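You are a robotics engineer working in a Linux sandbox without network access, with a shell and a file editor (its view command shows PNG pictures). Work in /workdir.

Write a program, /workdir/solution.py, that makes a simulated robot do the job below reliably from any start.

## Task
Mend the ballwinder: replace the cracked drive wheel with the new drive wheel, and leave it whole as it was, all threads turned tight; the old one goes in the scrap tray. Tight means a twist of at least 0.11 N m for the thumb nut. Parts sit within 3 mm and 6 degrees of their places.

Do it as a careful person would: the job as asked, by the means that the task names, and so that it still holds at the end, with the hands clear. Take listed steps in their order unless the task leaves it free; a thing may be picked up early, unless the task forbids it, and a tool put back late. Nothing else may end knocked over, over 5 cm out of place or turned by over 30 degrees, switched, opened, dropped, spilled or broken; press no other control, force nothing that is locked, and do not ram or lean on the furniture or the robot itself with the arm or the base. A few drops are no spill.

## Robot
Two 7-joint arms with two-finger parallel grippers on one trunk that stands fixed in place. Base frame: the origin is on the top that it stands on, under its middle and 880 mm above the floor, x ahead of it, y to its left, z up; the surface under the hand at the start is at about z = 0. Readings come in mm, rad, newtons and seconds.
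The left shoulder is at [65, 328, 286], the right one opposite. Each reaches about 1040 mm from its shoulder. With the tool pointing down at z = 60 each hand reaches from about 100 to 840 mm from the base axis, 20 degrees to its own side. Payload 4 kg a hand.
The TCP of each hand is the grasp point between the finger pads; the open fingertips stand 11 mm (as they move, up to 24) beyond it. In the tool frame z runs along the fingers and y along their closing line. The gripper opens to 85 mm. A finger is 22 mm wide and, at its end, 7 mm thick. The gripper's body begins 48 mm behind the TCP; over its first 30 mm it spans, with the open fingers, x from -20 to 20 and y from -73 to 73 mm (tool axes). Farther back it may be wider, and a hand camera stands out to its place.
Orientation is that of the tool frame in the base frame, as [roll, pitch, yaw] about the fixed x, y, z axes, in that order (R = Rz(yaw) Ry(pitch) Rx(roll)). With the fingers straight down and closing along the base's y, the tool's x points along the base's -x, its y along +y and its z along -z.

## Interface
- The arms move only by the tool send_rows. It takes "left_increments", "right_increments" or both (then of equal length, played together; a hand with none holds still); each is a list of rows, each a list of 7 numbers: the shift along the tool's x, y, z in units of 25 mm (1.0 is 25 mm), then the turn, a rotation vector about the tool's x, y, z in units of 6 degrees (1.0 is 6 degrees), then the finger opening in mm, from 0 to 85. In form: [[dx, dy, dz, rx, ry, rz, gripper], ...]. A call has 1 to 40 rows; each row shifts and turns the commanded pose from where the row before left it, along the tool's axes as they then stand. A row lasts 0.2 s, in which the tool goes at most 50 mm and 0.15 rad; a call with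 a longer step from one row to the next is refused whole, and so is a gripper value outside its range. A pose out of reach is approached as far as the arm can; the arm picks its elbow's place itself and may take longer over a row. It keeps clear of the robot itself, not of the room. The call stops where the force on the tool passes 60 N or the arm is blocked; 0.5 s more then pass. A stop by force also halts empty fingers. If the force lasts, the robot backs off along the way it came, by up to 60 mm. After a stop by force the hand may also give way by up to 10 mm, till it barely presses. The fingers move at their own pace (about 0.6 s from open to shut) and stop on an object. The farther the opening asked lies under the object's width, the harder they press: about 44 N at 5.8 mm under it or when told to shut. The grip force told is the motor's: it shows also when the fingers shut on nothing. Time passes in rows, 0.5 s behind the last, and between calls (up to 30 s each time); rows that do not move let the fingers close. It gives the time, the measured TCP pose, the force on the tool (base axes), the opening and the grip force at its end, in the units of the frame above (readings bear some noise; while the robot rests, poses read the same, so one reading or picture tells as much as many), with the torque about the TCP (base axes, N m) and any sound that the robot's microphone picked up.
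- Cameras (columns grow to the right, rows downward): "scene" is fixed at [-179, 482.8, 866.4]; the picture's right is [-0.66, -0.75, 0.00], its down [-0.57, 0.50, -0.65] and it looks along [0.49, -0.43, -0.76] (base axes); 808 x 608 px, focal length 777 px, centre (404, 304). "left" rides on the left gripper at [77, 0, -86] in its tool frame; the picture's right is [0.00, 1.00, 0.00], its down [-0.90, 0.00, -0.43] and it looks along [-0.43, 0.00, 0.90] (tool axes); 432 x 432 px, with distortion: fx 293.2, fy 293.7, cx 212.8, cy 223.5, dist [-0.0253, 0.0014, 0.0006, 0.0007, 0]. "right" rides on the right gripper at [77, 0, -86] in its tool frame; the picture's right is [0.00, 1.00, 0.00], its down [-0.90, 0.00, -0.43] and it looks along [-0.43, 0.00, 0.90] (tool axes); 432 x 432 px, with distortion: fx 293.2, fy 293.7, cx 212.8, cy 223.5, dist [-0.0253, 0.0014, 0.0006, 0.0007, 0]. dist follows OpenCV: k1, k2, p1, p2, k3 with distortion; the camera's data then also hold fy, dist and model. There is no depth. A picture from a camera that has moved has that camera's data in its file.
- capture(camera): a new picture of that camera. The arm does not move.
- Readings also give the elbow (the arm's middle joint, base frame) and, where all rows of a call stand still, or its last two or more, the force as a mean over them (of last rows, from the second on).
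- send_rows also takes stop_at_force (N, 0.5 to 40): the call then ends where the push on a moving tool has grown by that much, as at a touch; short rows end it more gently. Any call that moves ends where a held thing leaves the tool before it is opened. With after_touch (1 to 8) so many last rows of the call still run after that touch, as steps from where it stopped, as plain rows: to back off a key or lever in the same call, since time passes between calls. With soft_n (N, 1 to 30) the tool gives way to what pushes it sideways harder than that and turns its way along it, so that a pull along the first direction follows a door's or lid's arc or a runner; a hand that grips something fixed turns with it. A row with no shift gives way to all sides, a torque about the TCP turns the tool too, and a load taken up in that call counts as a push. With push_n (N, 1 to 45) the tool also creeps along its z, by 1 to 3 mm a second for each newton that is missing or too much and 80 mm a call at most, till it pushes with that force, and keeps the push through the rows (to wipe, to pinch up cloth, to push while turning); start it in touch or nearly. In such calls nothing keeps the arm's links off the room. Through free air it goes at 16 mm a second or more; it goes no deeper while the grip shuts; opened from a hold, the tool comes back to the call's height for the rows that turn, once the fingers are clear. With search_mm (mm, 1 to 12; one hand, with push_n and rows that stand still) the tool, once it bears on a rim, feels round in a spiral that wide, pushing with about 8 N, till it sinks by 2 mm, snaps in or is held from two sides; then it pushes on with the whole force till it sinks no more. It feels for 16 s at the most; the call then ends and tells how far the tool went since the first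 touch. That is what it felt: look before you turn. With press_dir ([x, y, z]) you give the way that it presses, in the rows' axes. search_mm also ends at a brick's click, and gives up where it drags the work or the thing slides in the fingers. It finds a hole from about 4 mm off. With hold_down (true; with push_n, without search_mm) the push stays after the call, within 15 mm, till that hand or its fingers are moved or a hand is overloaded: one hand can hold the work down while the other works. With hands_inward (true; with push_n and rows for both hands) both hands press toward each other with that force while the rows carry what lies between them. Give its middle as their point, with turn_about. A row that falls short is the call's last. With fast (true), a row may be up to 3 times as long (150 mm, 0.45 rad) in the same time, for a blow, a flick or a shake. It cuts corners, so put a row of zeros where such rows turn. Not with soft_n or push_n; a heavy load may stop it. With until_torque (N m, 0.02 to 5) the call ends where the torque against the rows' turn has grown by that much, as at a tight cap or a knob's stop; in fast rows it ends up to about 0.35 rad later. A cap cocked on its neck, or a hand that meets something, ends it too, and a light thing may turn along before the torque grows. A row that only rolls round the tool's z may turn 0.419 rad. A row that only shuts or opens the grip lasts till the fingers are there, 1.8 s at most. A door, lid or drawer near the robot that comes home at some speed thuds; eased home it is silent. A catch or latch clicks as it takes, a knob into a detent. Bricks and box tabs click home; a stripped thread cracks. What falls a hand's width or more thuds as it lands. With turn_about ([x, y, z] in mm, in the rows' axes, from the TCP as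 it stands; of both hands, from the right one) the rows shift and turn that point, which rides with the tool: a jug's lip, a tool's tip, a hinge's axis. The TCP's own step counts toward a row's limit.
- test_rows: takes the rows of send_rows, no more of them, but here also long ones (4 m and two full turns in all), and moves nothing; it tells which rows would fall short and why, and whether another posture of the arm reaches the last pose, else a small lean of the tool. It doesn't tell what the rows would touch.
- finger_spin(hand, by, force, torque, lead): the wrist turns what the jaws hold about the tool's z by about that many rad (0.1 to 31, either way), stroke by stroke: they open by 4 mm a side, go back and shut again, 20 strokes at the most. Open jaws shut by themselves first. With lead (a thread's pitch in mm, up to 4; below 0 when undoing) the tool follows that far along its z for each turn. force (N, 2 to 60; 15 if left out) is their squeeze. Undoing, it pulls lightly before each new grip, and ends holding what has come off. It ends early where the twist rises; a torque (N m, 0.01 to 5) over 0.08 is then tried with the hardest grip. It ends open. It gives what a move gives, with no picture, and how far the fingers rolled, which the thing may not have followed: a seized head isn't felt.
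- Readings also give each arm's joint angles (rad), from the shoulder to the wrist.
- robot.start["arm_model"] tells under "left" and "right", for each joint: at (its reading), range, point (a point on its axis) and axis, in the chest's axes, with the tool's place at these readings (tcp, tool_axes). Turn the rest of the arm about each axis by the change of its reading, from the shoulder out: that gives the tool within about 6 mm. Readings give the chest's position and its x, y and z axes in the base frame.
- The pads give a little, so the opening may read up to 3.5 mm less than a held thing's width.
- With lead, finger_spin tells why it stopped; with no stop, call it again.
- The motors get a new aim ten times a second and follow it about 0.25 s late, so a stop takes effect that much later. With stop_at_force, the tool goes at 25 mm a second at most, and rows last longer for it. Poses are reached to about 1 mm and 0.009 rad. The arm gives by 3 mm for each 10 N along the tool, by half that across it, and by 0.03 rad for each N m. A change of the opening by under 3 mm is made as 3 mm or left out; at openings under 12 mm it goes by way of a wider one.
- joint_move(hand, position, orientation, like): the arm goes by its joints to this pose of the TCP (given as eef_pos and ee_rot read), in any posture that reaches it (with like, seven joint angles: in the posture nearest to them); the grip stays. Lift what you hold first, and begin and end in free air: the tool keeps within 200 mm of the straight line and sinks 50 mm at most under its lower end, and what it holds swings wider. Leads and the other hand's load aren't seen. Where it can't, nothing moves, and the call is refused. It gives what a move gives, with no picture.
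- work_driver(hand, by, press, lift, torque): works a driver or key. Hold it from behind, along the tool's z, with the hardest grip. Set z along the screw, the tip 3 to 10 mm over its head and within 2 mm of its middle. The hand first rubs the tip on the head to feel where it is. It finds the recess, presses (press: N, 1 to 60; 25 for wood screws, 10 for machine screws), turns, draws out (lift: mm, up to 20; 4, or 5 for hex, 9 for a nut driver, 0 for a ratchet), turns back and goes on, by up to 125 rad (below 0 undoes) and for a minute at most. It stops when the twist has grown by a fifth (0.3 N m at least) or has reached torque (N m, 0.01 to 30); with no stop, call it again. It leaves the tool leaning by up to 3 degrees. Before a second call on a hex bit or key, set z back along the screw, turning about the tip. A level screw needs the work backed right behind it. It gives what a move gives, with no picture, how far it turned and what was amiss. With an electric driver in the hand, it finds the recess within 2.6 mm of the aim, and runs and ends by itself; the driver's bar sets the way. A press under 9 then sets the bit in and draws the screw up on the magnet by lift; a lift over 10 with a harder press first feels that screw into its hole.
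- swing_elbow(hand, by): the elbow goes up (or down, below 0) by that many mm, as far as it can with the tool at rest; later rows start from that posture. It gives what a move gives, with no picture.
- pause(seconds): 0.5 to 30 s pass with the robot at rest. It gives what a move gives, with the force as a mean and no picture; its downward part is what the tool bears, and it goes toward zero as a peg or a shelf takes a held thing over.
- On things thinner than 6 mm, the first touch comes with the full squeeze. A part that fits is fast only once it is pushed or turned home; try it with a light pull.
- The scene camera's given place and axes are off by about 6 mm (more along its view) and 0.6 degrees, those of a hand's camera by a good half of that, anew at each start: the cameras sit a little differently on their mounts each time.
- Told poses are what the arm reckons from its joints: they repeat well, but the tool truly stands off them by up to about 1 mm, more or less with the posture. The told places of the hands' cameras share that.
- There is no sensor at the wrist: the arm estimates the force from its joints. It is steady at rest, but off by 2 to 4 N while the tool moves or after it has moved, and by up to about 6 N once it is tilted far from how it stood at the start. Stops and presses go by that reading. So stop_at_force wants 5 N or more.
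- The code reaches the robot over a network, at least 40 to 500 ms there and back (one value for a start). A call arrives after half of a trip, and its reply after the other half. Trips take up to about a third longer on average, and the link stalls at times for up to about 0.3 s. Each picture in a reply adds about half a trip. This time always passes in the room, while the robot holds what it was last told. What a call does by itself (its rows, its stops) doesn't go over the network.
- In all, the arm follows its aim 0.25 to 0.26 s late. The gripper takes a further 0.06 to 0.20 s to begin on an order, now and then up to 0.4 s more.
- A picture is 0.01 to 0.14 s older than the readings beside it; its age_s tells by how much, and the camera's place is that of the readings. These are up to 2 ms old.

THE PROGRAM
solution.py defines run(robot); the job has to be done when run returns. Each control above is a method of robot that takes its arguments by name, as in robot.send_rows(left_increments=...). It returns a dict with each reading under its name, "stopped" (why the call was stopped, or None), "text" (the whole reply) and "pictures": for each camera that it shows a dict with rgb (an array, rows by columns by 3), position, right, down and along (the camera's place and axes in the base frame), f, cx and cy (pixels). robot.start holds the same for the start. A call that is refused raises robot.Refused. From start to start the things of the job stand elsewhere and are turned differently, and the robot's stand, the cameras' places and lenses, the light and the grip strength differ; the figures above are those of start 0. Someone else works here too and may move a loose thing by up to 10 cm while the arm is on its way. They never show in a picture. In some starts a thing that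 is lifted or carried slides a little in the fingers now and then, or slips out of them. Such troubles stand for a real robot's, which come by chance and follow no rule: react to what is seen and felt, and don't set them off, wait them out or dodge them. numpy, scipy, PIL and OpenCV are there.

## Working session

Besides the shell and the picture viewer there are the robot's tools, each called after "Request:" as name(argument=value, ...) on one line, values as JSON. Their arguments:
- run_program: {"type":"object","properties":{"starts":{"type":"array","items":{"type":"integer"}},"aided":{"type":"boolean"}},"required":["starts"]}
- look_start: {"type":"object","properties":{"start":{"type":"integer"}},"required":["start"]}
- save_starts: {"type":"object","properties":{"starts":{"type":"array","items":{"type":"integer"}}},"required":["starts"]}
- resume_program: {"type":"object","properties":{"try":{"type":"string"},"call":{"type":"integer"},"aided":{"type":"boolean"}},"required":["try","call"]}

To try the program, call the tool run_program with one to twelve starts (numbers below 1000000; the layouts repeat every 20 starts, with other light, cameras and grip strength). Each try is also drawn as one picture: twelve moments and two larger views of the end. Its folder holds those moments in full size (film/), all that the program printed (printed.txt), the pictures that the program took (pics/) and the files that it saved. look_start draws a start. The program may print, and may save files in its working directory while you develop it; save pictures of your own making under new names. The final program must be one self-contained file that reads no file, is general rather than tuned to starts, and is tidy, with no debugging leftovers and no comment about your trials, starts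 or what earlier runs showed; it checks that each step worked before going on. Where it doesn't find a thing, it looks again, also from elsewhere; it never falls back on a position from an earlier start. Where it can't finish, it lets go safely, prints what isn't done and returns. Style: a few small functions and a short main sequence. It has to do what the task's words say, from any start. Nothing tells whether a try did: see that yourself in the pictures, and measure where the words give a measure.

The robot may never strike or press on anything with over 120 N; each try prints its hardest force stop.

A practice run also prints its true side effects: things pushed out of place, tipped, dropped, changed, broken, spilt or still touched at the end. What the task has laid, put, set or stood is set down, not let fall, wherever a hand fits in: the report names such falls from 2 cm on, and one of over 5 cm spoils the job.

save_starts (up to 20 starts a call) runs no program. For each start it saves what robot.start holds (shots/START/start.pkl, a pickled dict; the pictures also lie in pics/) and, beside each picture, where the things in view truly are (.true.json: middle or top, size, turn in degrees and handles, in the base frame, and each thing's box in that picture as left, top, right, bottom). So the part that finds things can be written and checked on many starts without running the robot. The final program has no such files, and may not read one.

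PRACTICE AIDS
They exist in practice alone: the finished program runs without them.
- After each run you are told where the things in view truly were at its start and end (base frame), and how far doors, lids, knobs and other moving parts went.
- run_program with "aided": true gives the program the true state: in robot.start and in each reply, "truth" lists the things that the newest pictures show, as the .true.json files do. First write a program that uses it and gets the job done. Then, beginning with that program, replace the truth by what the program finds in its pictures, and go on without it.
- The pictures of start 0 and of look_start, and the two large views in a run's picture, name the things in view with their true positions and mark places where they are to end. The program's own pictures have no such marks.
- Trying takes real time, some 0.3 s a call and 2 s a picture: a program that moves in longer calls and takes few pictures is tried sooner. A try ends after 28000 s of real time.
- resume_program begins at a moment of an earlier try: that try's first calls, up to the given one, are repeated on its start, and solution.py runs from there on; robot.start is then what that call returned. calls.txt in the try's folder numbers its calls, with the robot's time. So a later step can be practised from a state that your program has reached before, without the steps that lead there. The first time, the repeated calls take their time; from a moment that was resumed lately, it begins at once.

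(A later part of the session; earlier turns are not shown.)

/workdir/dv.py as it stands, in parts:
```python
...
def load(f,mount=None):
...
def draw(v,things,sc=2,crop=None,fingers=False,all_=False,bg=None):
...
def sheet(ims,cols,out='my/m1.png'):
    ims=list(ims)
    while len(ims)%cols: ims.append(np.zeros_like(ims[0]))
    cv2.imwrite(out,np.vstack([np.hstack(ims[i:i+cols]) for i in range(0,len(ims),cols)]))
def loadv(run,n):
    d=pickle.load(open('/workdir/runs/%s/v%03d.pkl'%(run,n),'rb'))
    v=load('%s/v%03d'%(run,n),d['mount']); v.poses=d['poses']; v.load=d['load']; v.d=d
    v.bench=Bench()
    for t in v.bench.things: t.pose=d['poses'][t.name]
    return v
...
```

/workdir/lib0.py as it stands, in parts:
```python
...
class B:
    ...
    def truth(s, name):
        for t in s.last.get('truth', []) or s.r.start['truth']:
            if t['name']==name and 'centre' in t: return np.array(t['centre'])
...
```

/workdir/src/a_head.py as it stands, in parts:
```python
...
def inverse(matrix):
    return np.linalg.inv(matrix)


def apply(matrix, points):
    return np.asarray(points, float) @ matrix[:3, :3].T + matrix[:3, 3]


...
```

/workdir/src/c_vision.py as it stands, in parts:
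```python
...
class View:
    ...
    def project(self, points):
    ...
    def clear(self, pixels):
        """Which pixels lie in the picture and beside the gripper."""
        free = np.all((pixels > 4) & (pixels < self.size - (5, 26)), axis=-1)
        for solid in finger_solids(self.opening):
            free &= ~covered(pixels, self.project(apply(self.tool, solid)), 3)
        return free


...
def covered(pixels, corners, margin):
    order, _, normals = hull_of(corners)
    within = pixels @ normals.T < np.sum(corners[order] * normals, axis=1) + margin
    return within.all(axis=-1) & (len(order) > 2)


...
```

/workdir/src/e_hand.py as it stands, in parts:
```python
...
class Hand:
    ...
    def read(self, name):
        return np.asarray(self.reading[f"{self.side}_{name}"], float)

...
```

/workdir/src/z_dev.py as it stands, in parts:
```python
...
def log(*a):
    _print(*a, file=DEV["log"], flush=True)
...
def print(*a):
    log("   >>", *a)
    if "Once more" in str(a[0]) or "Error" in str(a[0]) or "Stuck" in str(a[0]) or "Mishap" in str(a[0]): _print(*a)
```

```bash
cd /workdir; for s in 0 14; do echo == $s; awk '$1+0>255 || $1==">>"' runs/018_start$s/log.txt | cut -c1-190; done; for s in 1 7; do echo == $s;  grep -E ">>|lower_onto|send" runs/018_start$s/log.txt | cut -c1-190; done
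```

```text
== 0
  265 v037 calibrate [-3.4 -3.2 -1.4  0.7 -1.4  3.2] err[-0.3  0.5  0. ]
  268 v038 glimpse new wheel 1.00 err[-0.2  0.1 -0. ]
  274 v039 glimpse new wheel 1.00 err[-0.5  0.2 -0. ]
  276 v040 glimpse new wheel 1.00 err[-0.2  0.3 -0. ]
  278 v041 check_hold new wheel old err[-0.3 -0.2  0.3]  step [-0.   0.   0.2  0.1 -0.1  0.1] 1.00 w 29.9 43.7
  281 v042 check_hold new wheel old err[ 0.1  0.6 -0. ]  step [-0.   0.   0.2  0.   0.   0.1] 1.00 w 29.9 42.9
  287 v042 lower_onto_seat base err[-0.1 -0.3  0.5] yaw-0.3 1.00 end [ 0.  -0.1 -0.3] [ 0.8 -1.3 -4. ]
  290 v043 glimpse new wheel 1.00 err[0.5 0.3 0. ]
  296 v044 glimpse bridge 0.90 err[0.2 0.8 0. ] yaw-0.2
  302 v045 glimpse bridge 0.84 err[-0.4  0.5  0. ] yaw-0.2
  304 v046 glimpse bridge 0.84 err[-0.2  0.5  0. ] yaw-0.1
  306 v047 check_hold bridge old err[ 0.2 -0.4  0.6] yaw-0.1  step [ 0.4  0.  -1.  -0.   0.  -0.1] 0.95 w 32.0 44.2
  308 v048 check_hold bridge old err[0.  0.2 0.7] yaw+0.4  step [-0.1  0.   0.6 -0.  -1.  -0.2] 0.73 w 32.0 44.0
  312 v048 lower_onto_seat base err[-0.3 -0.1  0.5] yaw+0.6 0.95 end [ 0.   0.1 -0.1] [-1.   1.5  1.5]
  314 v049 glimpse bridge 0.70 err[-0.6 -0.5  0. ] yaw+1.0
  316 v050 glimpse cone 0.85 err[-0.1  0.4  0. ]
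  323 v051 glimpse cone 0.88 err[0.2 0.1 0. ]
  325 v052 glimpse cone 0.77 err[0.4 0.2 0. ]
  326 v053 check_hold cone old err[ 0.1 -0.3 -0.4]  step [ 0.3  0.1  0.2  0.  -0.2 -0. ] 0.77 w 29.2 43.9
  329 v054 check_hold cone old err[-0.9 -0.2 -0.2]  step [ 0.1  0.2  0.1  0.1  0.6 -0. ] 0.89 w 29.2 43.8
  333 v054 lower_onto_seat base err[-0.5  0.2  0.5] yaw+0.5 0.97 end [ 0.  -0.1  1.4] [-0.3 -0.4  0.3]
  336     send ['heard: snap'] None
   >> cone heard: snap 74.20276022162507 [ -4.9 -10.9  30.3]
  340 v055 glimpse cone 0.86 err[-0.2  0.   0. ]
  342 v056 glimpse crank 0.80 err[ 0.5 -0.3  0. ] yaw+1.3
  349 v057 glimpse crank 0.73 err[ 0.3 -0.   0. ] yaw+1.3
  350 v058 glimpse crank 0.60 err[0.2 0.9 0. ] yaw+1.3
  352 v059 check_hold crank old err[-0.6  6.   5.5] yaw+0.3 TILT22 new err[-0.4  4.4  5.9] yaw+1.5 TILT22 step [-1.3  0.2 -0.3  0.   0.9 -1.2] 0.51 w 20.4 44.4
  354 v060 check_hold crank old err[1.8 3.9 5.8] yaw+0.8 TILT21  step [ 0.2 -0.1 -0.3 -0.   1.4  0.3] 0.58 w 20.4 43.6
   >> searching crank 24.952605910699234
  361     send [] stopped in row 5 (right hand): it sank and bears again, or is held from two sides; the commanded pose is now the measured one
   >> stopped in row 5 (right hand): it sank and bears again, or is held from two sides; the commanded pose is now the measured one
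   >> Once more: the crank does not go down onto its seat.
  365 v061 check_hold crank old err[0.9 4.5 6.1] yaw+0.6 TILT21  step [ 0.1 -0.2 -0.1 -0.   0.7  0.2] 0.55 w 20.4 44.1
== 14
  260 v028 glimpse cracked wheel 1.00 err[-0.3  0.5 -0. ]
  265 v029 glimpse cracked wheel 0.99 err[-0.4  0.5  0. ]
  268 v030 glimpse cracked wheel 0.99 err[-0.5  1.   0. ]
  272 v031 check_hold cracked wheel old err[-0.6  0.2  0.4]  step [ 0.  -0.   0.   0.  -0.1 -0. ] 0.99 w 28.7 28.1
  275 v032 check_hold cracked wheel old err[ 0.4 -0.3 -0.2]  step [ 0.1  0.  -0.4  0.  -2.5  0. ] 1.00 w 28.7 27.9
  280 v033 glimpse cracked wheel 1.00 err[-0.4  0.4  0. ]
  285 v034 find new wheel err[4.  0.1 0. ]
  299 v037 calibrate [2.  2.3 2.7 7.8 4.7 0.4] err[-1.  -0.1  0. ]
  302 v038 glimpse new wheel 1.00 err[-1.   0.5  0. ]
  308 v039 glimpse new wheel 1.00 err[-0.9  0.8 -0. ]
  309 v040 glimpse new wheel 1.00 err[-0.9  0.7 -0. ]
  312 v041 check_hold new wheel old err[-0.9  0.8 -0. ]  step [-0.  -0.   0.1 -0.1  0.2  0. ] 1.00 w 29.7 28.2
  316 v042 check_hold new wheel old err[ 0.2  0.5 -0.1]  step [-0.1 -0.   0.1 -0.1  0.3  0. ] 1.00 w 29.7 27.5
  324 v042 lower_onto_seat base err[-0.2  0.6  0.5] yaw+0.2 1.00 end [ 0.4  1.  -0.1] [-0.4  1.3  1.8]
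  327 v043 glimpse new wheel 1.00 err[-0.1  0.9 -0. ]
  334 v044 glimpse bridge 0.97 err[ 0.5 -0.2 -0. ] yaw+0.4
  342 v045 glimpse bridge 0.83 err[0.7 0.1 0. ] yaw+0.4
  343 v046 glimpse bridge 0.93 err[0.6 0.3 0. ] yaw+0.4
  346 v047 check_hold bridge old err[0.5 0.6 0.4] yaw+0.4  step [ 0.2  0.  -0.9 -0.  -0.   0. ] 0.91 w 31.8 27.6
  348 v048 check_hold bridge old err[ 1.2 -0.1  0.4] yaw+0.4  step [-0.3 -0.   0.4  0.  -0.  -0. ] 0.78 w 31.8 28.1
  356 v048 lower_onto_seat base err[ 0.9 -0.2  0.5] yaw+0.4 1.00 end [ 0.3  0.5 -0.1] [-0.1 -1.9  0.1]
  358 v049 glimpse bridge 0.77 err[ 0.9 -1.1 -0. ] yaw+0.3
  361 v050 glimpse cone 0.83 err[ 0.9 -0.  -0. ]
  368 v051 glimpse cone 0.86 err[ 0.7  0.1 -0. ]
  370 v052 glimpse cone 0.89 err[ 0.5 -0.  -0. ]
  373 v053 check_hold cone old err[ 0.6  0.8 -0.2]  step [ 0.3 -0.   0.1 -0.1 -0.4 -0. ] 1.00 w 28.7 27.9
  376 v054 check_hold cone old err[1.2 0.6 0.8]  step [ 0.3 -0.   0.3  0.1 -0.2 -0. ] 0.96 w 28.7 27.8
  382 v054 lower_onto_seat base err[1.1 0.2 0.5] yaw+0.2 1.00 end [ 0.8 -0.3  1.6] [ 0.7 -1.4  1.3]
  386     send ['heard: snap'] None
   >> cone heard: snap 74.3058075250774 [ -4.  -10.8  31.4]
  390 v055 glimpse cone 0.93 err[ 0.9 -0.1  0. ]
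  393 v056 glimpse crank 0.90 err[ 0.6 -0.  -0. ] yaw+0.5
  400 v057 glimpse crank 0.75 err[ 0.9  0.2 -0. ] yaw+0.6
  403 v058 glimpse crank 0.68 err[ 1.  1. -0.] yaw+0.2
  405 v059 check_hold crank old err[ 1.4  0.8 -0.4] yaw+0.2  step [-0.8  0.2  1.3  0.2 -0.7 -0.9] 0.78 w 20.6 27.9
  408 v060 check_hold crank old err[1.  0.5 0.1] yaw+0.5  step [-0.4  0.2  0.9  0.1  0.3 -0.4] 0.72 w 20.6 28.2
  415 v060 lower_onto_seat base err[0.3 0.4 0.5] yaw+0.2 0.98 end [0.5 0.5 0.2] [-0.3 -0.5  0.2]
  417 v061 glimpse crank 0.75 err[ 1.4  1.1 -0. ] yaw+1.1 TILT4
  420 v062 glimpse thumb nut 0.85 err[ 0.8  1.3 -0.5]
  426 v063 glimpse thumb nut 1.00 err[ 0.   1.  -0.5]
  428 v064 glimpse thumb nut 0.91 err[ 1.5  0.5 -0.5]
  431 v065 check_hold thumb nut old err[ 0.6  0.7 -1.1]  step [-0.8  0.1  0.7 -0.   0.3 -0. ] 0.87 w 27.6 27.8
  434 v066 check_hold thumb nut old err[0.8 1.2 3.1] new err[1.3 3.1 2.3] step [ 2.   0.1  0.8 -0.   0.  -0. ] 0.65 w 27.6 28.2
   >> searching thumb nut 14.822170282953522
  440     send [] stopped in row 5 (right hand): it sank and bears again, or is held from two sides; the commanded pose is now the measured one
   >> stopped in row 5 (right hand): it sank and bears again, or is held from two sides; the commanded pose is now the measured one
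   >> Once more: the thumb nut does not go down onto its seat.
  444 v067 check_hold thumb nut old err[1.7 3.  2.9]  step [-0.4  0.4  0.5 -0.   0.5  0. ] 0.56 w 27.6 28.3
  448 v068 glimpse thumb nut 0.92 err[ 0.8  0.4 -0.5]
  448 v068 empty_hand
  451 v069 find thumb nut err[ 1.5 -1.3 -0.5]
  455 v070 glimpse thumb nut 0.95 err[ 0.8  0.1 -0.5]
  460 v071 glimpse thumb nut 0.91 err[ 0.7  0.9 -0.5]
  462 v072 glimpse thumb nut 0.94 err[ 1.1  0.8 -1.5]
  465 v073 check_hold thumb nut old err[ 1.5  0.8 -1.2]  step [-1.   0.   1.   0.   0.3  0. ] 1.00 w 27.6 27.8
  468 v074 check_hold thumb nut old err[ 0.9  1.8 -0.9]  step [ 0.  -0.1  0.2  0.  -0.3 -0. ] 0.87 w 27.6 27.8
  474 v074 lower_onto_seat base err[0.6 0.8 0.5] yaw+0.2 1.00 end [0.7 0.1 5.4] [ 0.6 -1.4  1.9]
  504     send [] stopped in row 4 (right hand): the torque grew by the amount asked; the commanded pose is now the measured one
   >> stroke 3 stopped in row 4 (right hand): the torque grew by the amount asked; the commanded pose is now the measured one twist -0.0069999999999999975 -0.013000000000000003
  738     send [] stopped in row 3 (right hand): the torque grew by the amount asked; the commanded pose is now the measured one
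   >> stroke 23 stopped in row 3 (right hand): the torque grew by the amount asked; the commanded pose is now the measured one twist 0.419 -0.018
== 1
  198     send ['heard: pop'] None
  290 v042 lower_onto_seat base err[-0.7  1.1  0.5] yaw+0.0 1.00 end [0.3 0.6 0. ] [1.5 2.2 0.8]
  317 v048 lower_onto_seat base err[-0.2 -0.5  0.5] yaw-0.1 0.99 end [ 0.6  0.  -0.1] [ 1.4 -0.3 -0.9]
  337 v054 lower_onto_seat base err[-0.1 -0.1  0.5] yaw+0.0 0.99 end [0.  0.  1.6] [0.2 1.6 0.6]
  340     send ['heard: snap'] None
   >> cone heard: snap 74.30548935294837 [ -1.9 -12.7  31.5]
  364 v060 lower_onto_seat base err[-0.  -0.6  0.5] yaw-0.3 1.00 end [ 0.5 -0.2 -0. ] [-0.8 -1.  -0.5]
  383 v066 lower_onto_seat base err[-0.1 -0.5  0.5] yaw-0.3 1.00 end [ 0.6 -0.6  6.1] [ 1.1  1.5 -0.3]
  414     send [] stopped in row 4 (right hand): the arm was blocked (arm near the robot's body); the commanded pose is now the measured one
   >> stroke 4 stopped in row 4 (right hand): the arm was blocked (arm near the robot's body); the commanded pose is now the measured one twist -0.019 0.0010000000000000002
  604     send [] stopped in row 2 (right hand): the torque grew by the amount asked; the commanded pose is now the measured one
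   >> stroke 23 stopped in row 2 (right hand): the torque grew by the amount asked; the commanded pose is now the measured one twist 0.287 0.003999999999999998
== 7
  182     send ['heard: pop'] None
  272 v042 lower_onto_seat base err[ 0.5 -1.1  0.5] yaw+0.1 0.90 end [ 0.8  0.  -0.2] [-0.1  1.   1.2]
  297 v048 lower_onto_seat base err[ 0.1 -0.5  0.5] yaw+0.2 0.90 end [-0.1 -0.2  0.1] [-1.3 -1.9 -0.5]
  317 v054 lower_onto_seat base err[-0.2 -0.4  0.5] yaw+0.1 0.89 end [ 0.2 -0.1  1.5] [-1.1 -0.1  1.8]
  320     send ['heard: snap'] None
   >> cone heard: snap 73.90486176590268 [-7.4 -8.4 30.9]
   >> searching crank 11.887923684926449
  341     send [] stopped in row 5 (right hand): it sank and bears again, or is held from two sides; the commanded pose is now the measured one
   >> stopped in row 5 (right hand): it sank and bears again, or is held from two sides; the commanded pose is now the measured one
  341 v060 lower_onto_seat base err[-0.2 -0.7  0.5] yaw+0.2 0.96 end [ 0.1 -0.2 -0. ] [-4.5 -1.4  2.2]
  359 v066 lower_onto_seat base err[ 0.2 -1.1  0.5] yaw+0.0 0.85 end [ 0.2 -0.2  6.5] [-0.2  1.2  4.1]
  563     send [] stopped in row 1 (right hand): the torque grew by the amount asked; the commanded pose is now the measured one
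   >> stroke 25 stopped in row 1 (right hand): the torque grew by the amount asked; the commanded pose is now the measured one twist 0.29399999999999993 0.091
```

View /workdir/runs/018_start1/film.png

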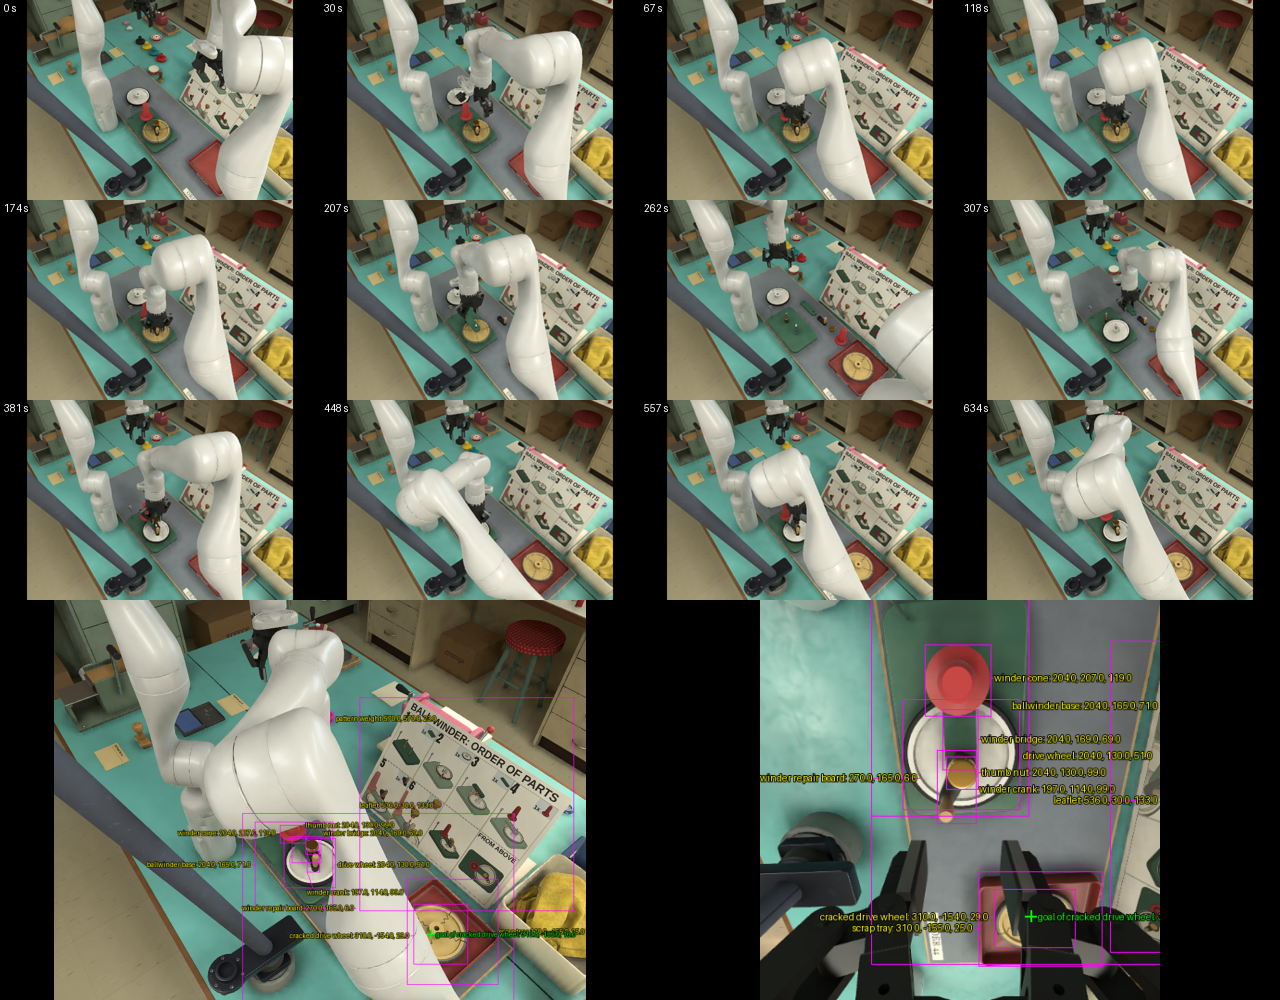

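```bash
cd /workdir && ls runs/018_start1 | grep -v '^v' ; awk 'NR>225 && NR<275' runs/018_start1/calls.txt | cut -c1-220; python3 -c "
from dv import *
import glob
for s in (1,7,14):
  print(s)
  for f in sorted(glob.glob('runs/018_start%d/v*.pkl'%s))[::3]+sorted(glob.glob('runs/018_start%d/v*.pkl'%s))[-2:]:
    d=pickle.load(open(f,'rb')); print(f[-8:],round(d['time']),np.array(d['right_joint angles']),np.array(d['right_elbow']).round(),np.array(d['right_eef_pos']).round())
"
```

```text
calls.txt
film
film.png
log.txt
pics
printed.txt
solution.py
226 378.2 s send_rows
227 378.3 s capture
228 380.5 s send_rows
229 380.6 s capture
230 381.6 s send_rows
231 383.1 s send_rows
232 384.3 s send_rows
233 386.1 s send_rows
234 387.3 s send_rows
235 389.0 s send_rows
236 390.0 s send_rows
237 393.1 s send_rows
238 393.9 s send_rows
239 394.7 s send_rows
240 395.5 s send_rows
241 396.5 s send_rows
242 398.5 s send_rows
243 399.5 s send_rows
244 402.5 s send_rows
245 403.7 s send_rows
246 406.5 s send_rows
247 407.5 s send_rows
248 410.5 s send_rows
249 411.5 s send_rows
250 413.9 s send_rows
251 414.9 s send_rows
252 417.9 s send_rows
253 418.7 s send_rows
254 419.5 s send_rows
255 420.3 s send_rows
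256 421.1 s send_rows
257 421.9 s send_rows
258 422.7 s send_rows
259 423.5 s send_rows
260 424.3 s send_rows
261 425.1 s send_rows
262 425.9 s send_rows
263 426.7 s send_rows
264 427.5 s send_rows
265 428.3 s send_rows
266 429.9 s send_rows
267 431.1 s send_rows
268 431.9 s send_rows
269 432.9 s send_rows
270 433.7 s send_rows
271 434.5 s send_rows
272 435.3 s send_rows
273 436.1 s send_rows
274 436.9 s send_rows
1
v001.pkl 25 [ 0.81 -0.02  0.07  1.86 -0.37  1.02  0.98] [  59. -339.  707.] [280.  -0. 340.]
v004.pkl 37 [ 1.55  0.48  0.42  1.6  -0.21  1.1  -0.9 ] [  70. -133.  658.] [198. 118. 206.]
v007.pkl 163 [ 0.97  0.69  0.1   1.74 -0.1   0.72  0.58] [ 215. -112.  611.] [348.  46.  65.]
v010.pkl 175 [ 1.37  0.6   0.14  1.76 -0.11  0.79 -0.1 ] [112. -98. 633.] [192. 109. 101.]
v013.pkl 181 [ 1.    0.78  0.03  1.56 -0.03  0.8   0.63] [223. -83. 584.] [348. 107.  56.]
v016.pkl 193 [ 1.33  0.73  0.04  1.34 -0.03  1.07  0.12] [132. -59. 600.] [203. 206. 140.]
v019.pkl 201 [ 0.88  0.55  0.08  1.9  -0.07  0.7   0.64] [ 204. -165.  645.] [347. -20.  96.]
v022.pkl 211 [ 1.29  0.72  0.01  1.55 -0.01  0.87  0.29] [141. -64. 602.] [204. 168.  89.]
v025.pkl 218 [ 1.09  0.97  0.02  1.12 -0.02  1.05  0.5 ] [225. -23. 522.] [349. 220.  57.]
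v028.pkl 234 [ 1.04  0.63 -0.36  1.64  0.27  0.93  2.13] [ 191. -120.  626.] [204. 130. 128.]
v031.pkl 244 [ 1.01  0.61 -0.4   1.61  0.27  0.97  2.13] [ 192. -131.  632.] [204. 131. 147.]
v034.pkl 256 [ 0.09 -0.02  0.09  1.9   0.01  1.26  1.57] [  54. -336.  707.] [ 351. -330.  299.]
v037.pkl 268 [ 0.09 -0.02  0.09  1.9   0.01  1.26  1.57] [  54. -336.  707.] [ 351. -330.  299.]
v040.pkl 279 [ 0.09 -0.02  0.09  1.9   0.01  1.26  1.57] [  54. -336.  707.] [ 351. -330.  299.]
v043.pkl 292 [ 0.09 -0.02  0.09  1.9   0.01  1.26  1.57] [  54. -336.  707.] [ 351. -330.  299.]
v046.pkl 308 [ 1.01  1.   -0.17  1.14  0.18  1.01  0.38] [253. -33. 512.] [348. 218.  37.]
v049.pkl 319 [ 1.16  0.66 -0.21  1.49  0.17  1.01  0.14] [166. -97. 620.] [203. 168. 144.]
v052.pkl 327 [ 0.7   0.6  -0.17  1.9   0.15  0.66  0.43] [ 243. -182.  635.] [348. -20.  77.]
v055.pkl 344 [ 1.2   0.69 -0.2   1.26  0.14  1.2  -0.01] [163. -82. 610.] [204. 207. 187.]
v058.pkl 355 [ 0.87  0.83 -0.2   1.56  0.22  0.78  0.39] [265. -98. 571.] [348. 107.  38.]
v061.pkl 366 [ 1.2   0.51 -0.12  1.68  0.08  0.96 -0.27] [ 138. -142.  654.] [192. 108. 163.]
v064.pkl 377 [ 0.81  0.73 -0.15  1.74  0.17  0.69  0.34] [ 257. -130.  599.] [349.  45.  47.]
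v067.pkl 634 [ 1.84  0.57  0.95  1.46 -0.47  1.35  0.66] [   7. -105.  638.] [204. 130. 257.]
v066.pkl 380 [ 1.15  0.59 -0.18  1.61  0.13  0.95  0.02] [ 161. -120.  636.] [204. 131. 144.]
v067.pkl 634 [ 1.84  0.57  0.95  1.46 -0.47  1.35  0.66] [   7. -105.  638.] [204. 130. 257.]
7
v001.pkl 15 [ 0.66 -0.01 -0.07  1.86 -0.38  1.02  1.  ] [  59. -338.  707.] [280.   1. 340.]
v004.pkl 25 [ 1.11  0.13  0.21  2.08 -0.04  0.93 -0.71] [  90. -282.  703.] [245. -83. 206.]
v007.pkl 150 [ 0.44  0.55 -0.04  2.05  0.05  0.55  0.87] [ 262. -240.  644.] [ 400. -155.   66.]
v010.pkl 160 [ 0.94  0.35  0.04  2.27 -0.03  0.53  0.22] [ 149. -218.  682.] [243. -91. 100.]
v013.pkl 166 [ 0.52  0.62 -0.13  1.95  0.14  0.58  0.86] [ 275. -214.  629.] [399. -93.  57.]
v016.pkl 178 [ 0.87  0.42 -0.23  1.95  0.14  0.78  0.21] [ 174. -203.  671.] [254.   6. 140.]
v019.pkl 185 [ 0.25  0.45 -0.08  2.1   0.07  0.59  1.01] [ 237. -290.  665.] [ 399. -219.   95.]
v022.pkl 197 [ 0.82  0.47 -0.22  2.11  0.18  0.58  0.41] [ 193. -195.  662.] [254. -32.  90.]
v025.pkl 204 [ 0.69  0.73 -0.18  1.69  0.18  0.73  0.61] [ 281. -156.  599.] [399.  20.  56.]
v028.pkl 218 [ 0.55  0.37 -0.48  2.15  0.27  0.69  2.06] [ 189. -258.  680.] [256. -70. 128.]
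v031.pkl 229 [ 0.51  0.33 -0.52  2.12  0.24  0.75  2.09] [ 177. -272.  686.] [254. -70. 147.]
v034.pkl 240 [-0.11 -0.01 -0.09  1.9  -0.    1.26  1.59] [  54. -335.  707.] [ 350. -331.  300.]
v037.pkl 252 [-0.11 -0.01 -0.09  1.9  -0.    1.26  1.59] [  54. -335.  707.] [ 350. -331.  300.]
v040.pkl 261 [-0.11 -0.01 -0.09  1.9  -0.    1.26  1.59] [  54. -335.  707.] [ 350. -331.  300.]
v043.pkl 274 [-0.11 -0.01 -0.09  1.9  -0.    1.26  1.59] [  54. -335.  707.] [ 350. -331.  300.]
v046.pkl 287 [ 0.64  0.78 -0.25  1.69  0.27  0.71  0.54] [ 300. -158.  586.] [398.  20.  37.]
v049.pkl 299 [ 0.71  0.37 -0.36  2.04  0.18  0.77  0.38] [ 177. -237.  679.] [253. -32. 145.]
v052.pkl 308 [ 0.15  0.5  -0.21  2.12  0.2   0.54  0.89] [ 259. -305.  656.] [ 398. -220.   78.]
v055.pkl 323 [ 0.73  0.35 -0.41  1.86  0.17  0.96  0.17] [ 171. -239.  681.] [255.   7. 193.]
v058.pkl 332 [ 0.42  0.68 -0.27  1.95  0.33  0.56  0.65] [ 303. -227.  614.] [399. -92.  38.]
v061.pkl 343 [ 0.71  0.21 -0.24  2.17  0.08  0.76  0.06] [ 128. -279.  698.] [243. -90. 163.]
v064.pkl 353 [ 0.31  0.61 -0.23  2.05  0.27  0.51  0.67] [ 290. -262.  631.] [ 400. -155.   47.]
v067.pkl 591 [ 2.13  0.49  1.72  1.96 -0.51  1.3   1.28] [ -38. -149.  653.] [253. -70. 257.]
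v066.pkl 357 [ 0.62  0.31 -0.39  2.12  0.18  0.74  0.27] [ 167. -260.  687.] [253. -68. 145.]
v067.pkl 591 [ 2.13  0.49  1.72  1.96 -0.51  1.3   1.28] [ -38. -149.  653.] [253. -70. 257.]
14
v001.pkl 27 [ 0.78 -0.02  0.04  1.87 -0.38  1.02  0.99] [  59. -338.  707.] [280.   1. 340.]
v004.pkl 40 [ 1.52  0.44  0.55  1.71 -0.25  1.07 -0.72] [  76. -150.  666.] [244.  69. 204.]
v007.pkl 179 [ 0.87  0.68  0.16  1.75 -0.16  0.73  0.77] [ 237. -130.  611.] [400.  -3.  65.]
v010.pkl 191 [ 1.27  0.55  0.2   1.87 -0.15  0.74  0.1 ] [ 132. -120.  643.] [244.  59. 101.]
v013.pkl 199 [ 0.91  0.77  0.1   1.59 -0.11  0.79  0.73] [ 243. -102.  588.] [398.  57.  56.]
v016.pkl 214 [ 1.25  0.66  0.1   1.48 -0.07  1.    0.26] [148. -86. 617.] [255. 157. 139.]
v019.pkl 222 [ 0.74  0.56  0.13  1.88 -0.1   0.71  0.84] [ 228. -184.  643.] [398. -70.  95.]
v022.pkl 234 [ 1.19  0.67  0.05  1.67 -0.04  0.81  0.45] [161. -90. 616.] [254. 118.  89.]
v025.pkl 243 [ 0.99  0.94  0.05  1.2  -0.05  1.01  0.64] [249. -48. 534.] [399. 170.  57.]
v028.pkl 260 [ 0.92  0.57 -0.31  1.73  0.21  0.87  2.17] [ 202. -154.  641.] [254.  81. 130.]
v031.pkl 272 [ 0.9   0.55 -0.34  1.72  0.22  0.91  2.16] [ 199. -164.  647.] [253.  81. 147.]
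v034.pkl 285 [ 0.14 -0.02  0.14  1.9   0.    1.26  1.58] [  53. -336.  707.] [ 351. -330.  300.]
v037.pkl 299 [ 0.14 -0.02  0.14  1.9   0.    1.26  1.58] [  53. -336.  707.] [ 351. -330.  300.]
v040.pkl 309 [ 0.14 -0.02  0.14  1.9   0.    1.26  1.58] [  53. -336.  707.] [ 351. -330.  300.]
v043.pkl 327 [ 0.14 -0.02  0.14  1.9   0.    1.26  1.58] [  53. -336.  707.] [ 351. -330.  300.]
v046.pkl 343 [ 0.92  0.96 -0.11  1.22  0.12  0.96  0.52] [273. -58. 526.] [398. 171.  38.]
v049.pkl 358 [ 1.07  0.59 -0.14  1.61  0.1   0.95  0.33] [ 176. -128.  636.] [253. 118. 146.]
v052.pkl 370 [ 0.61  0.59 -0.07  1.89  0.07  0.67  0.68] [ 256. -200.  635.] [399. -69.  78.]
v055.pkl 390 [ 1.12  0.62 -0.13  1.4   0.09  1.14  0.13] [ 170. -114.  630.] [254. 157. 188.]
v058.pkl 403 [ 0.78  0.8  -0.12  1.6   0.13  0.75  0.59] [ 279. -122.  578.] [397.  58.  39.]
v061.pkl 417 [ 1.11  0.45 -0.04  1.79  0.03  0.9  -0.09] [ 146. -170.  666.] [243.  60. 163.]
v064.pkl 428 [ 0.7   0.72 -0.09  1.75  0.1   0.67  0.55] [ 275. -155.  602.] [401.  -3.  47.]
v067.pkl 444 [ 0.68  0.68 -0.13  1.76  0.13  0.71  0.52] [ 270. -168.  613.] [398.  -6.  65.]
v070.pkl 455 [ 0.66  0.62 -0.14  1.72  0.11  0.81  0.54] [ 256. -184.  628.] [398.  -8. 101.]
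v073.pkl 465 [ 0.67  0.68 -0.13  1.76  0.13  0.71  0.52] [ 269. -170.  614.] [398.  -6.  68.]
v074.pkl 468 [ 1.    0.53 -0.19  1.73  0.13  0.9   0.15] [ 179. -156.  650.] [252.  80. 145.]
v075.pkl 775 [ 1.84  0.58  1.17  1.57 -0.54  1.36  0.92] [   6. -101.  635.] [254.  80. 257.]
```

```bash
cd /workdir && python3 -c "
from dv import *
ims=[]
for r,n in [('018_start0',57),('018_start0',58),('018_start0',59),('018_start0',60),('018_start14',58),('018_start14',59),('018_start14',60),('018_start7',60),('018_start14',64),('018_start14',65),('018_start14',66),('018_start14',74)]:
    v=loadv(r,n); b=v.bench
    t=b.crank if n<62 else b.nut
    ims.append(draw(v,[(t.shape,t.pose,[])],2,crop=(215,315,110)))
sheet(ims,4)"
```

```text
(no output)
```

View /workdir/my/m1.png

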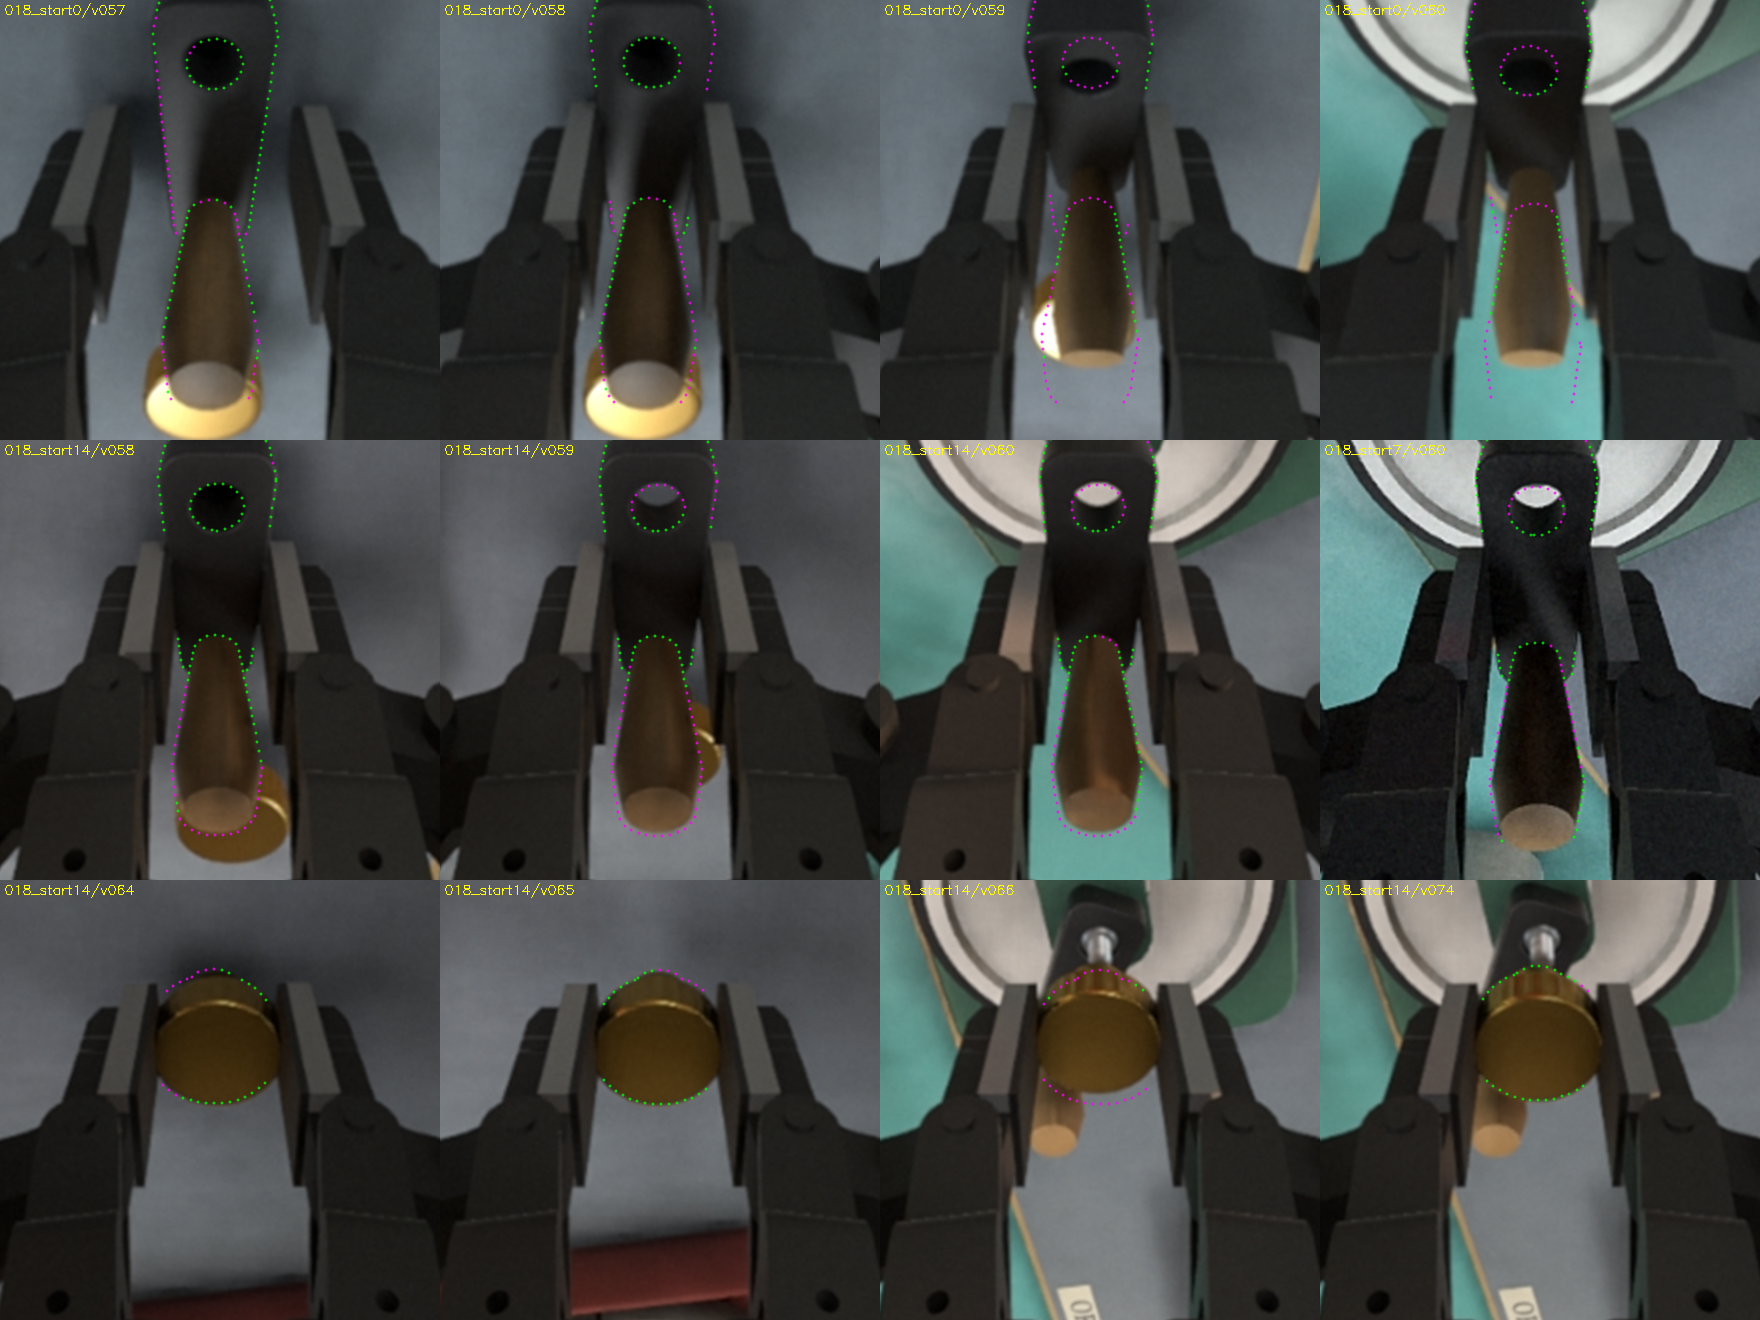

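```bash
cd /workdir && cat > sl.py <<'E'
from dv import *
import re
TN = {"cracked wheel": "cracked drive wheel", "new wheel": "drive wheel","bridge": "winder bridge", "cone": "winder cone", "crank": "winder crank", "thumb nut": "thumb nut"}
def creases(v):
    rgb=cv2.GaussianBlur(v.rgb.astype(np.float32),(0,0),1.0)
    g=np.abs(cv2.Sobel(np.log(rgb+15),cv2.CV_32F,0,1)).sum(axis=2)
    g=np.sqrt(g)
    return g-cv2.blur(g,(1,13))
def spots(v,t,where):
    px=np.mgrid[0:432:2,0:432].reshape(2,-1).T.astype(float)
    m=np.zeros(len(px),bool)
    for p in t.shape:
        m|=covered(px,v.project(apply(where,p.points)),2)
    px=px[m]; return px[v.clear(px)].astype(int)
def compare(a,b,px):
    A,B=creases(a),creases(b)
    return np.array([np.corrcoef(A[px[:,1],px[:,0]],B[np.clip(px[:,1]+s,0,431),px[:,0]])[0,1] for s in range(-8,9)])
def pairs(run):
    L=open('runs/%s/log.txt'%run).read().splitlines(); ref=None
    for l in L:
        m=re.match(r'\s*\d+ v(\d+) (glimpse|check_hold) (\w+ ?\w*?) (?:\d|old)',l)
        if not m: continue
        n=int(m[1])
        if m[2]=='glimpse': ref=(n,m[3])
        elif ref and ref[1]==m[3]: yield ref[0],n,m[3]
if __name__=='__main__':
  for run in sys.argv[1:]:
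    out=[]
    for r,n,name in pairs(run):
        a,b=loadv(run,r),loadv(run,n); t=[t for t in a.bench.things if t.name==name][0]
        c=compare(a,b,spots(a,t,t.pose))
        ta,tb=a.truth.get(TN[name]),b.truth.get(TN[name])
        d=apply(inverse(b.tool),tb['centre'])-apply(inverse(a.tool),ta['centre'])
        out.append('%s%d %.2f/%d%s'%(name[:3],n,c[8],c.argmax()-8,' [%s t%d]'%(np.round(d),tb['tilt']) if np.linalg.norm(d)>1.8 else ''))
    print(run,' | '.join(out))
E
python3 sl.py 018_start0 018_start1 018_start7 018_start14 017_start0 017_start1
```

```text
018_start0 cra12 0.62/0 | cra13 0.54/0 | con18 0.62/0 | con19 0.63/0 | bri24 0.20/1 | bri25 -0.09/-3 [[0. 0. 3.] t1] | cra31 0.84/0 | cra32 0.80/0 | new41 0.97/0 | new42 0.92/0 | bri47 0.81/0 | bri48 0.63/0 | con53 0.77/0 | con54 0.69/0 | cra59 -0.18/-7 [[-5.  1.  5.] t22] | cra60 -0.06/-7 [[-5.  1.  5.] t21] | cra61 -0.18/-7 [[-5. -0.  6.] t21]
018_start1 cra12 0.65/0 | cra13 0.54/0 | con18 0.86/0 | con19 0.84/0 | bri24 0.31/1 | bri25 0.36/0 | cra31 0.83/0 | cra32 0.75/0 | new41 0.96/0 | new42 0.87/0 | bri47 0.84/0 | bri48 0.65/0 | con53 0.85/0 | con54 0.80/0 | cra59 0.77/0 | cra60 0.53/0 | thu65 0.94/0 | thu66 0.84/1
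018_start7 cra12 0.57/0 | cra13 0.50/0 | con18 0.70/0 | con19 0.68/0 | bri24 0.31/0 | bri25 0.32/0 | cra31 0.81/0 | cra32 0.48/0 | new41 0.97/0 | new42 0.92/0 | bri47 0.74/0 | bri48 0.63/0 | con53 0.71/0 | con54 0.68/0 | cra59 0.63/0 | cra60 0.54/0 | thu65 0.90/0 | thu66 0.84/0
018_start14 cra12 0.55/0 | cra13 0.53/0 | con18 0.89/0 | con19 0.76/0 | bri24 0.15/1 | bri25 0.12/1 | cra31 0.84/0 | cra32 0.77/0 | new41 0.95/0 | new42 0.85/0 | bri47 0.70/0 | bri48 0.53/1 | con53 0.89/0 | con54 0.79/0 | cra59 0.76/0 | cra60 0.58/0 | thu65 0.90/0 | thu66 -0.39/-5 [[-1.  1.  4.] t0] | thu67 -0.45/-5 [[-0.  0.  4.] t0] | thu73 0.92/0 | thu74 0.78/0
017_start0 cra12 0.58/0 | cra13 0.50/0 | con18 0.79/0 | con19 0.77/0 | bri24 0.25/1 | bri25 0.28/1 | cra31 0.84/0 | cra32 0.79/0
017_start1 cra12 0.67/0 | cra13 0.62/0 | con18 0.53/-1 | con19 0.53/-1 | bri24 0.29/0 | bri25 0.35/1 | cra31 0.83/0 | cra32 0.76/0
```

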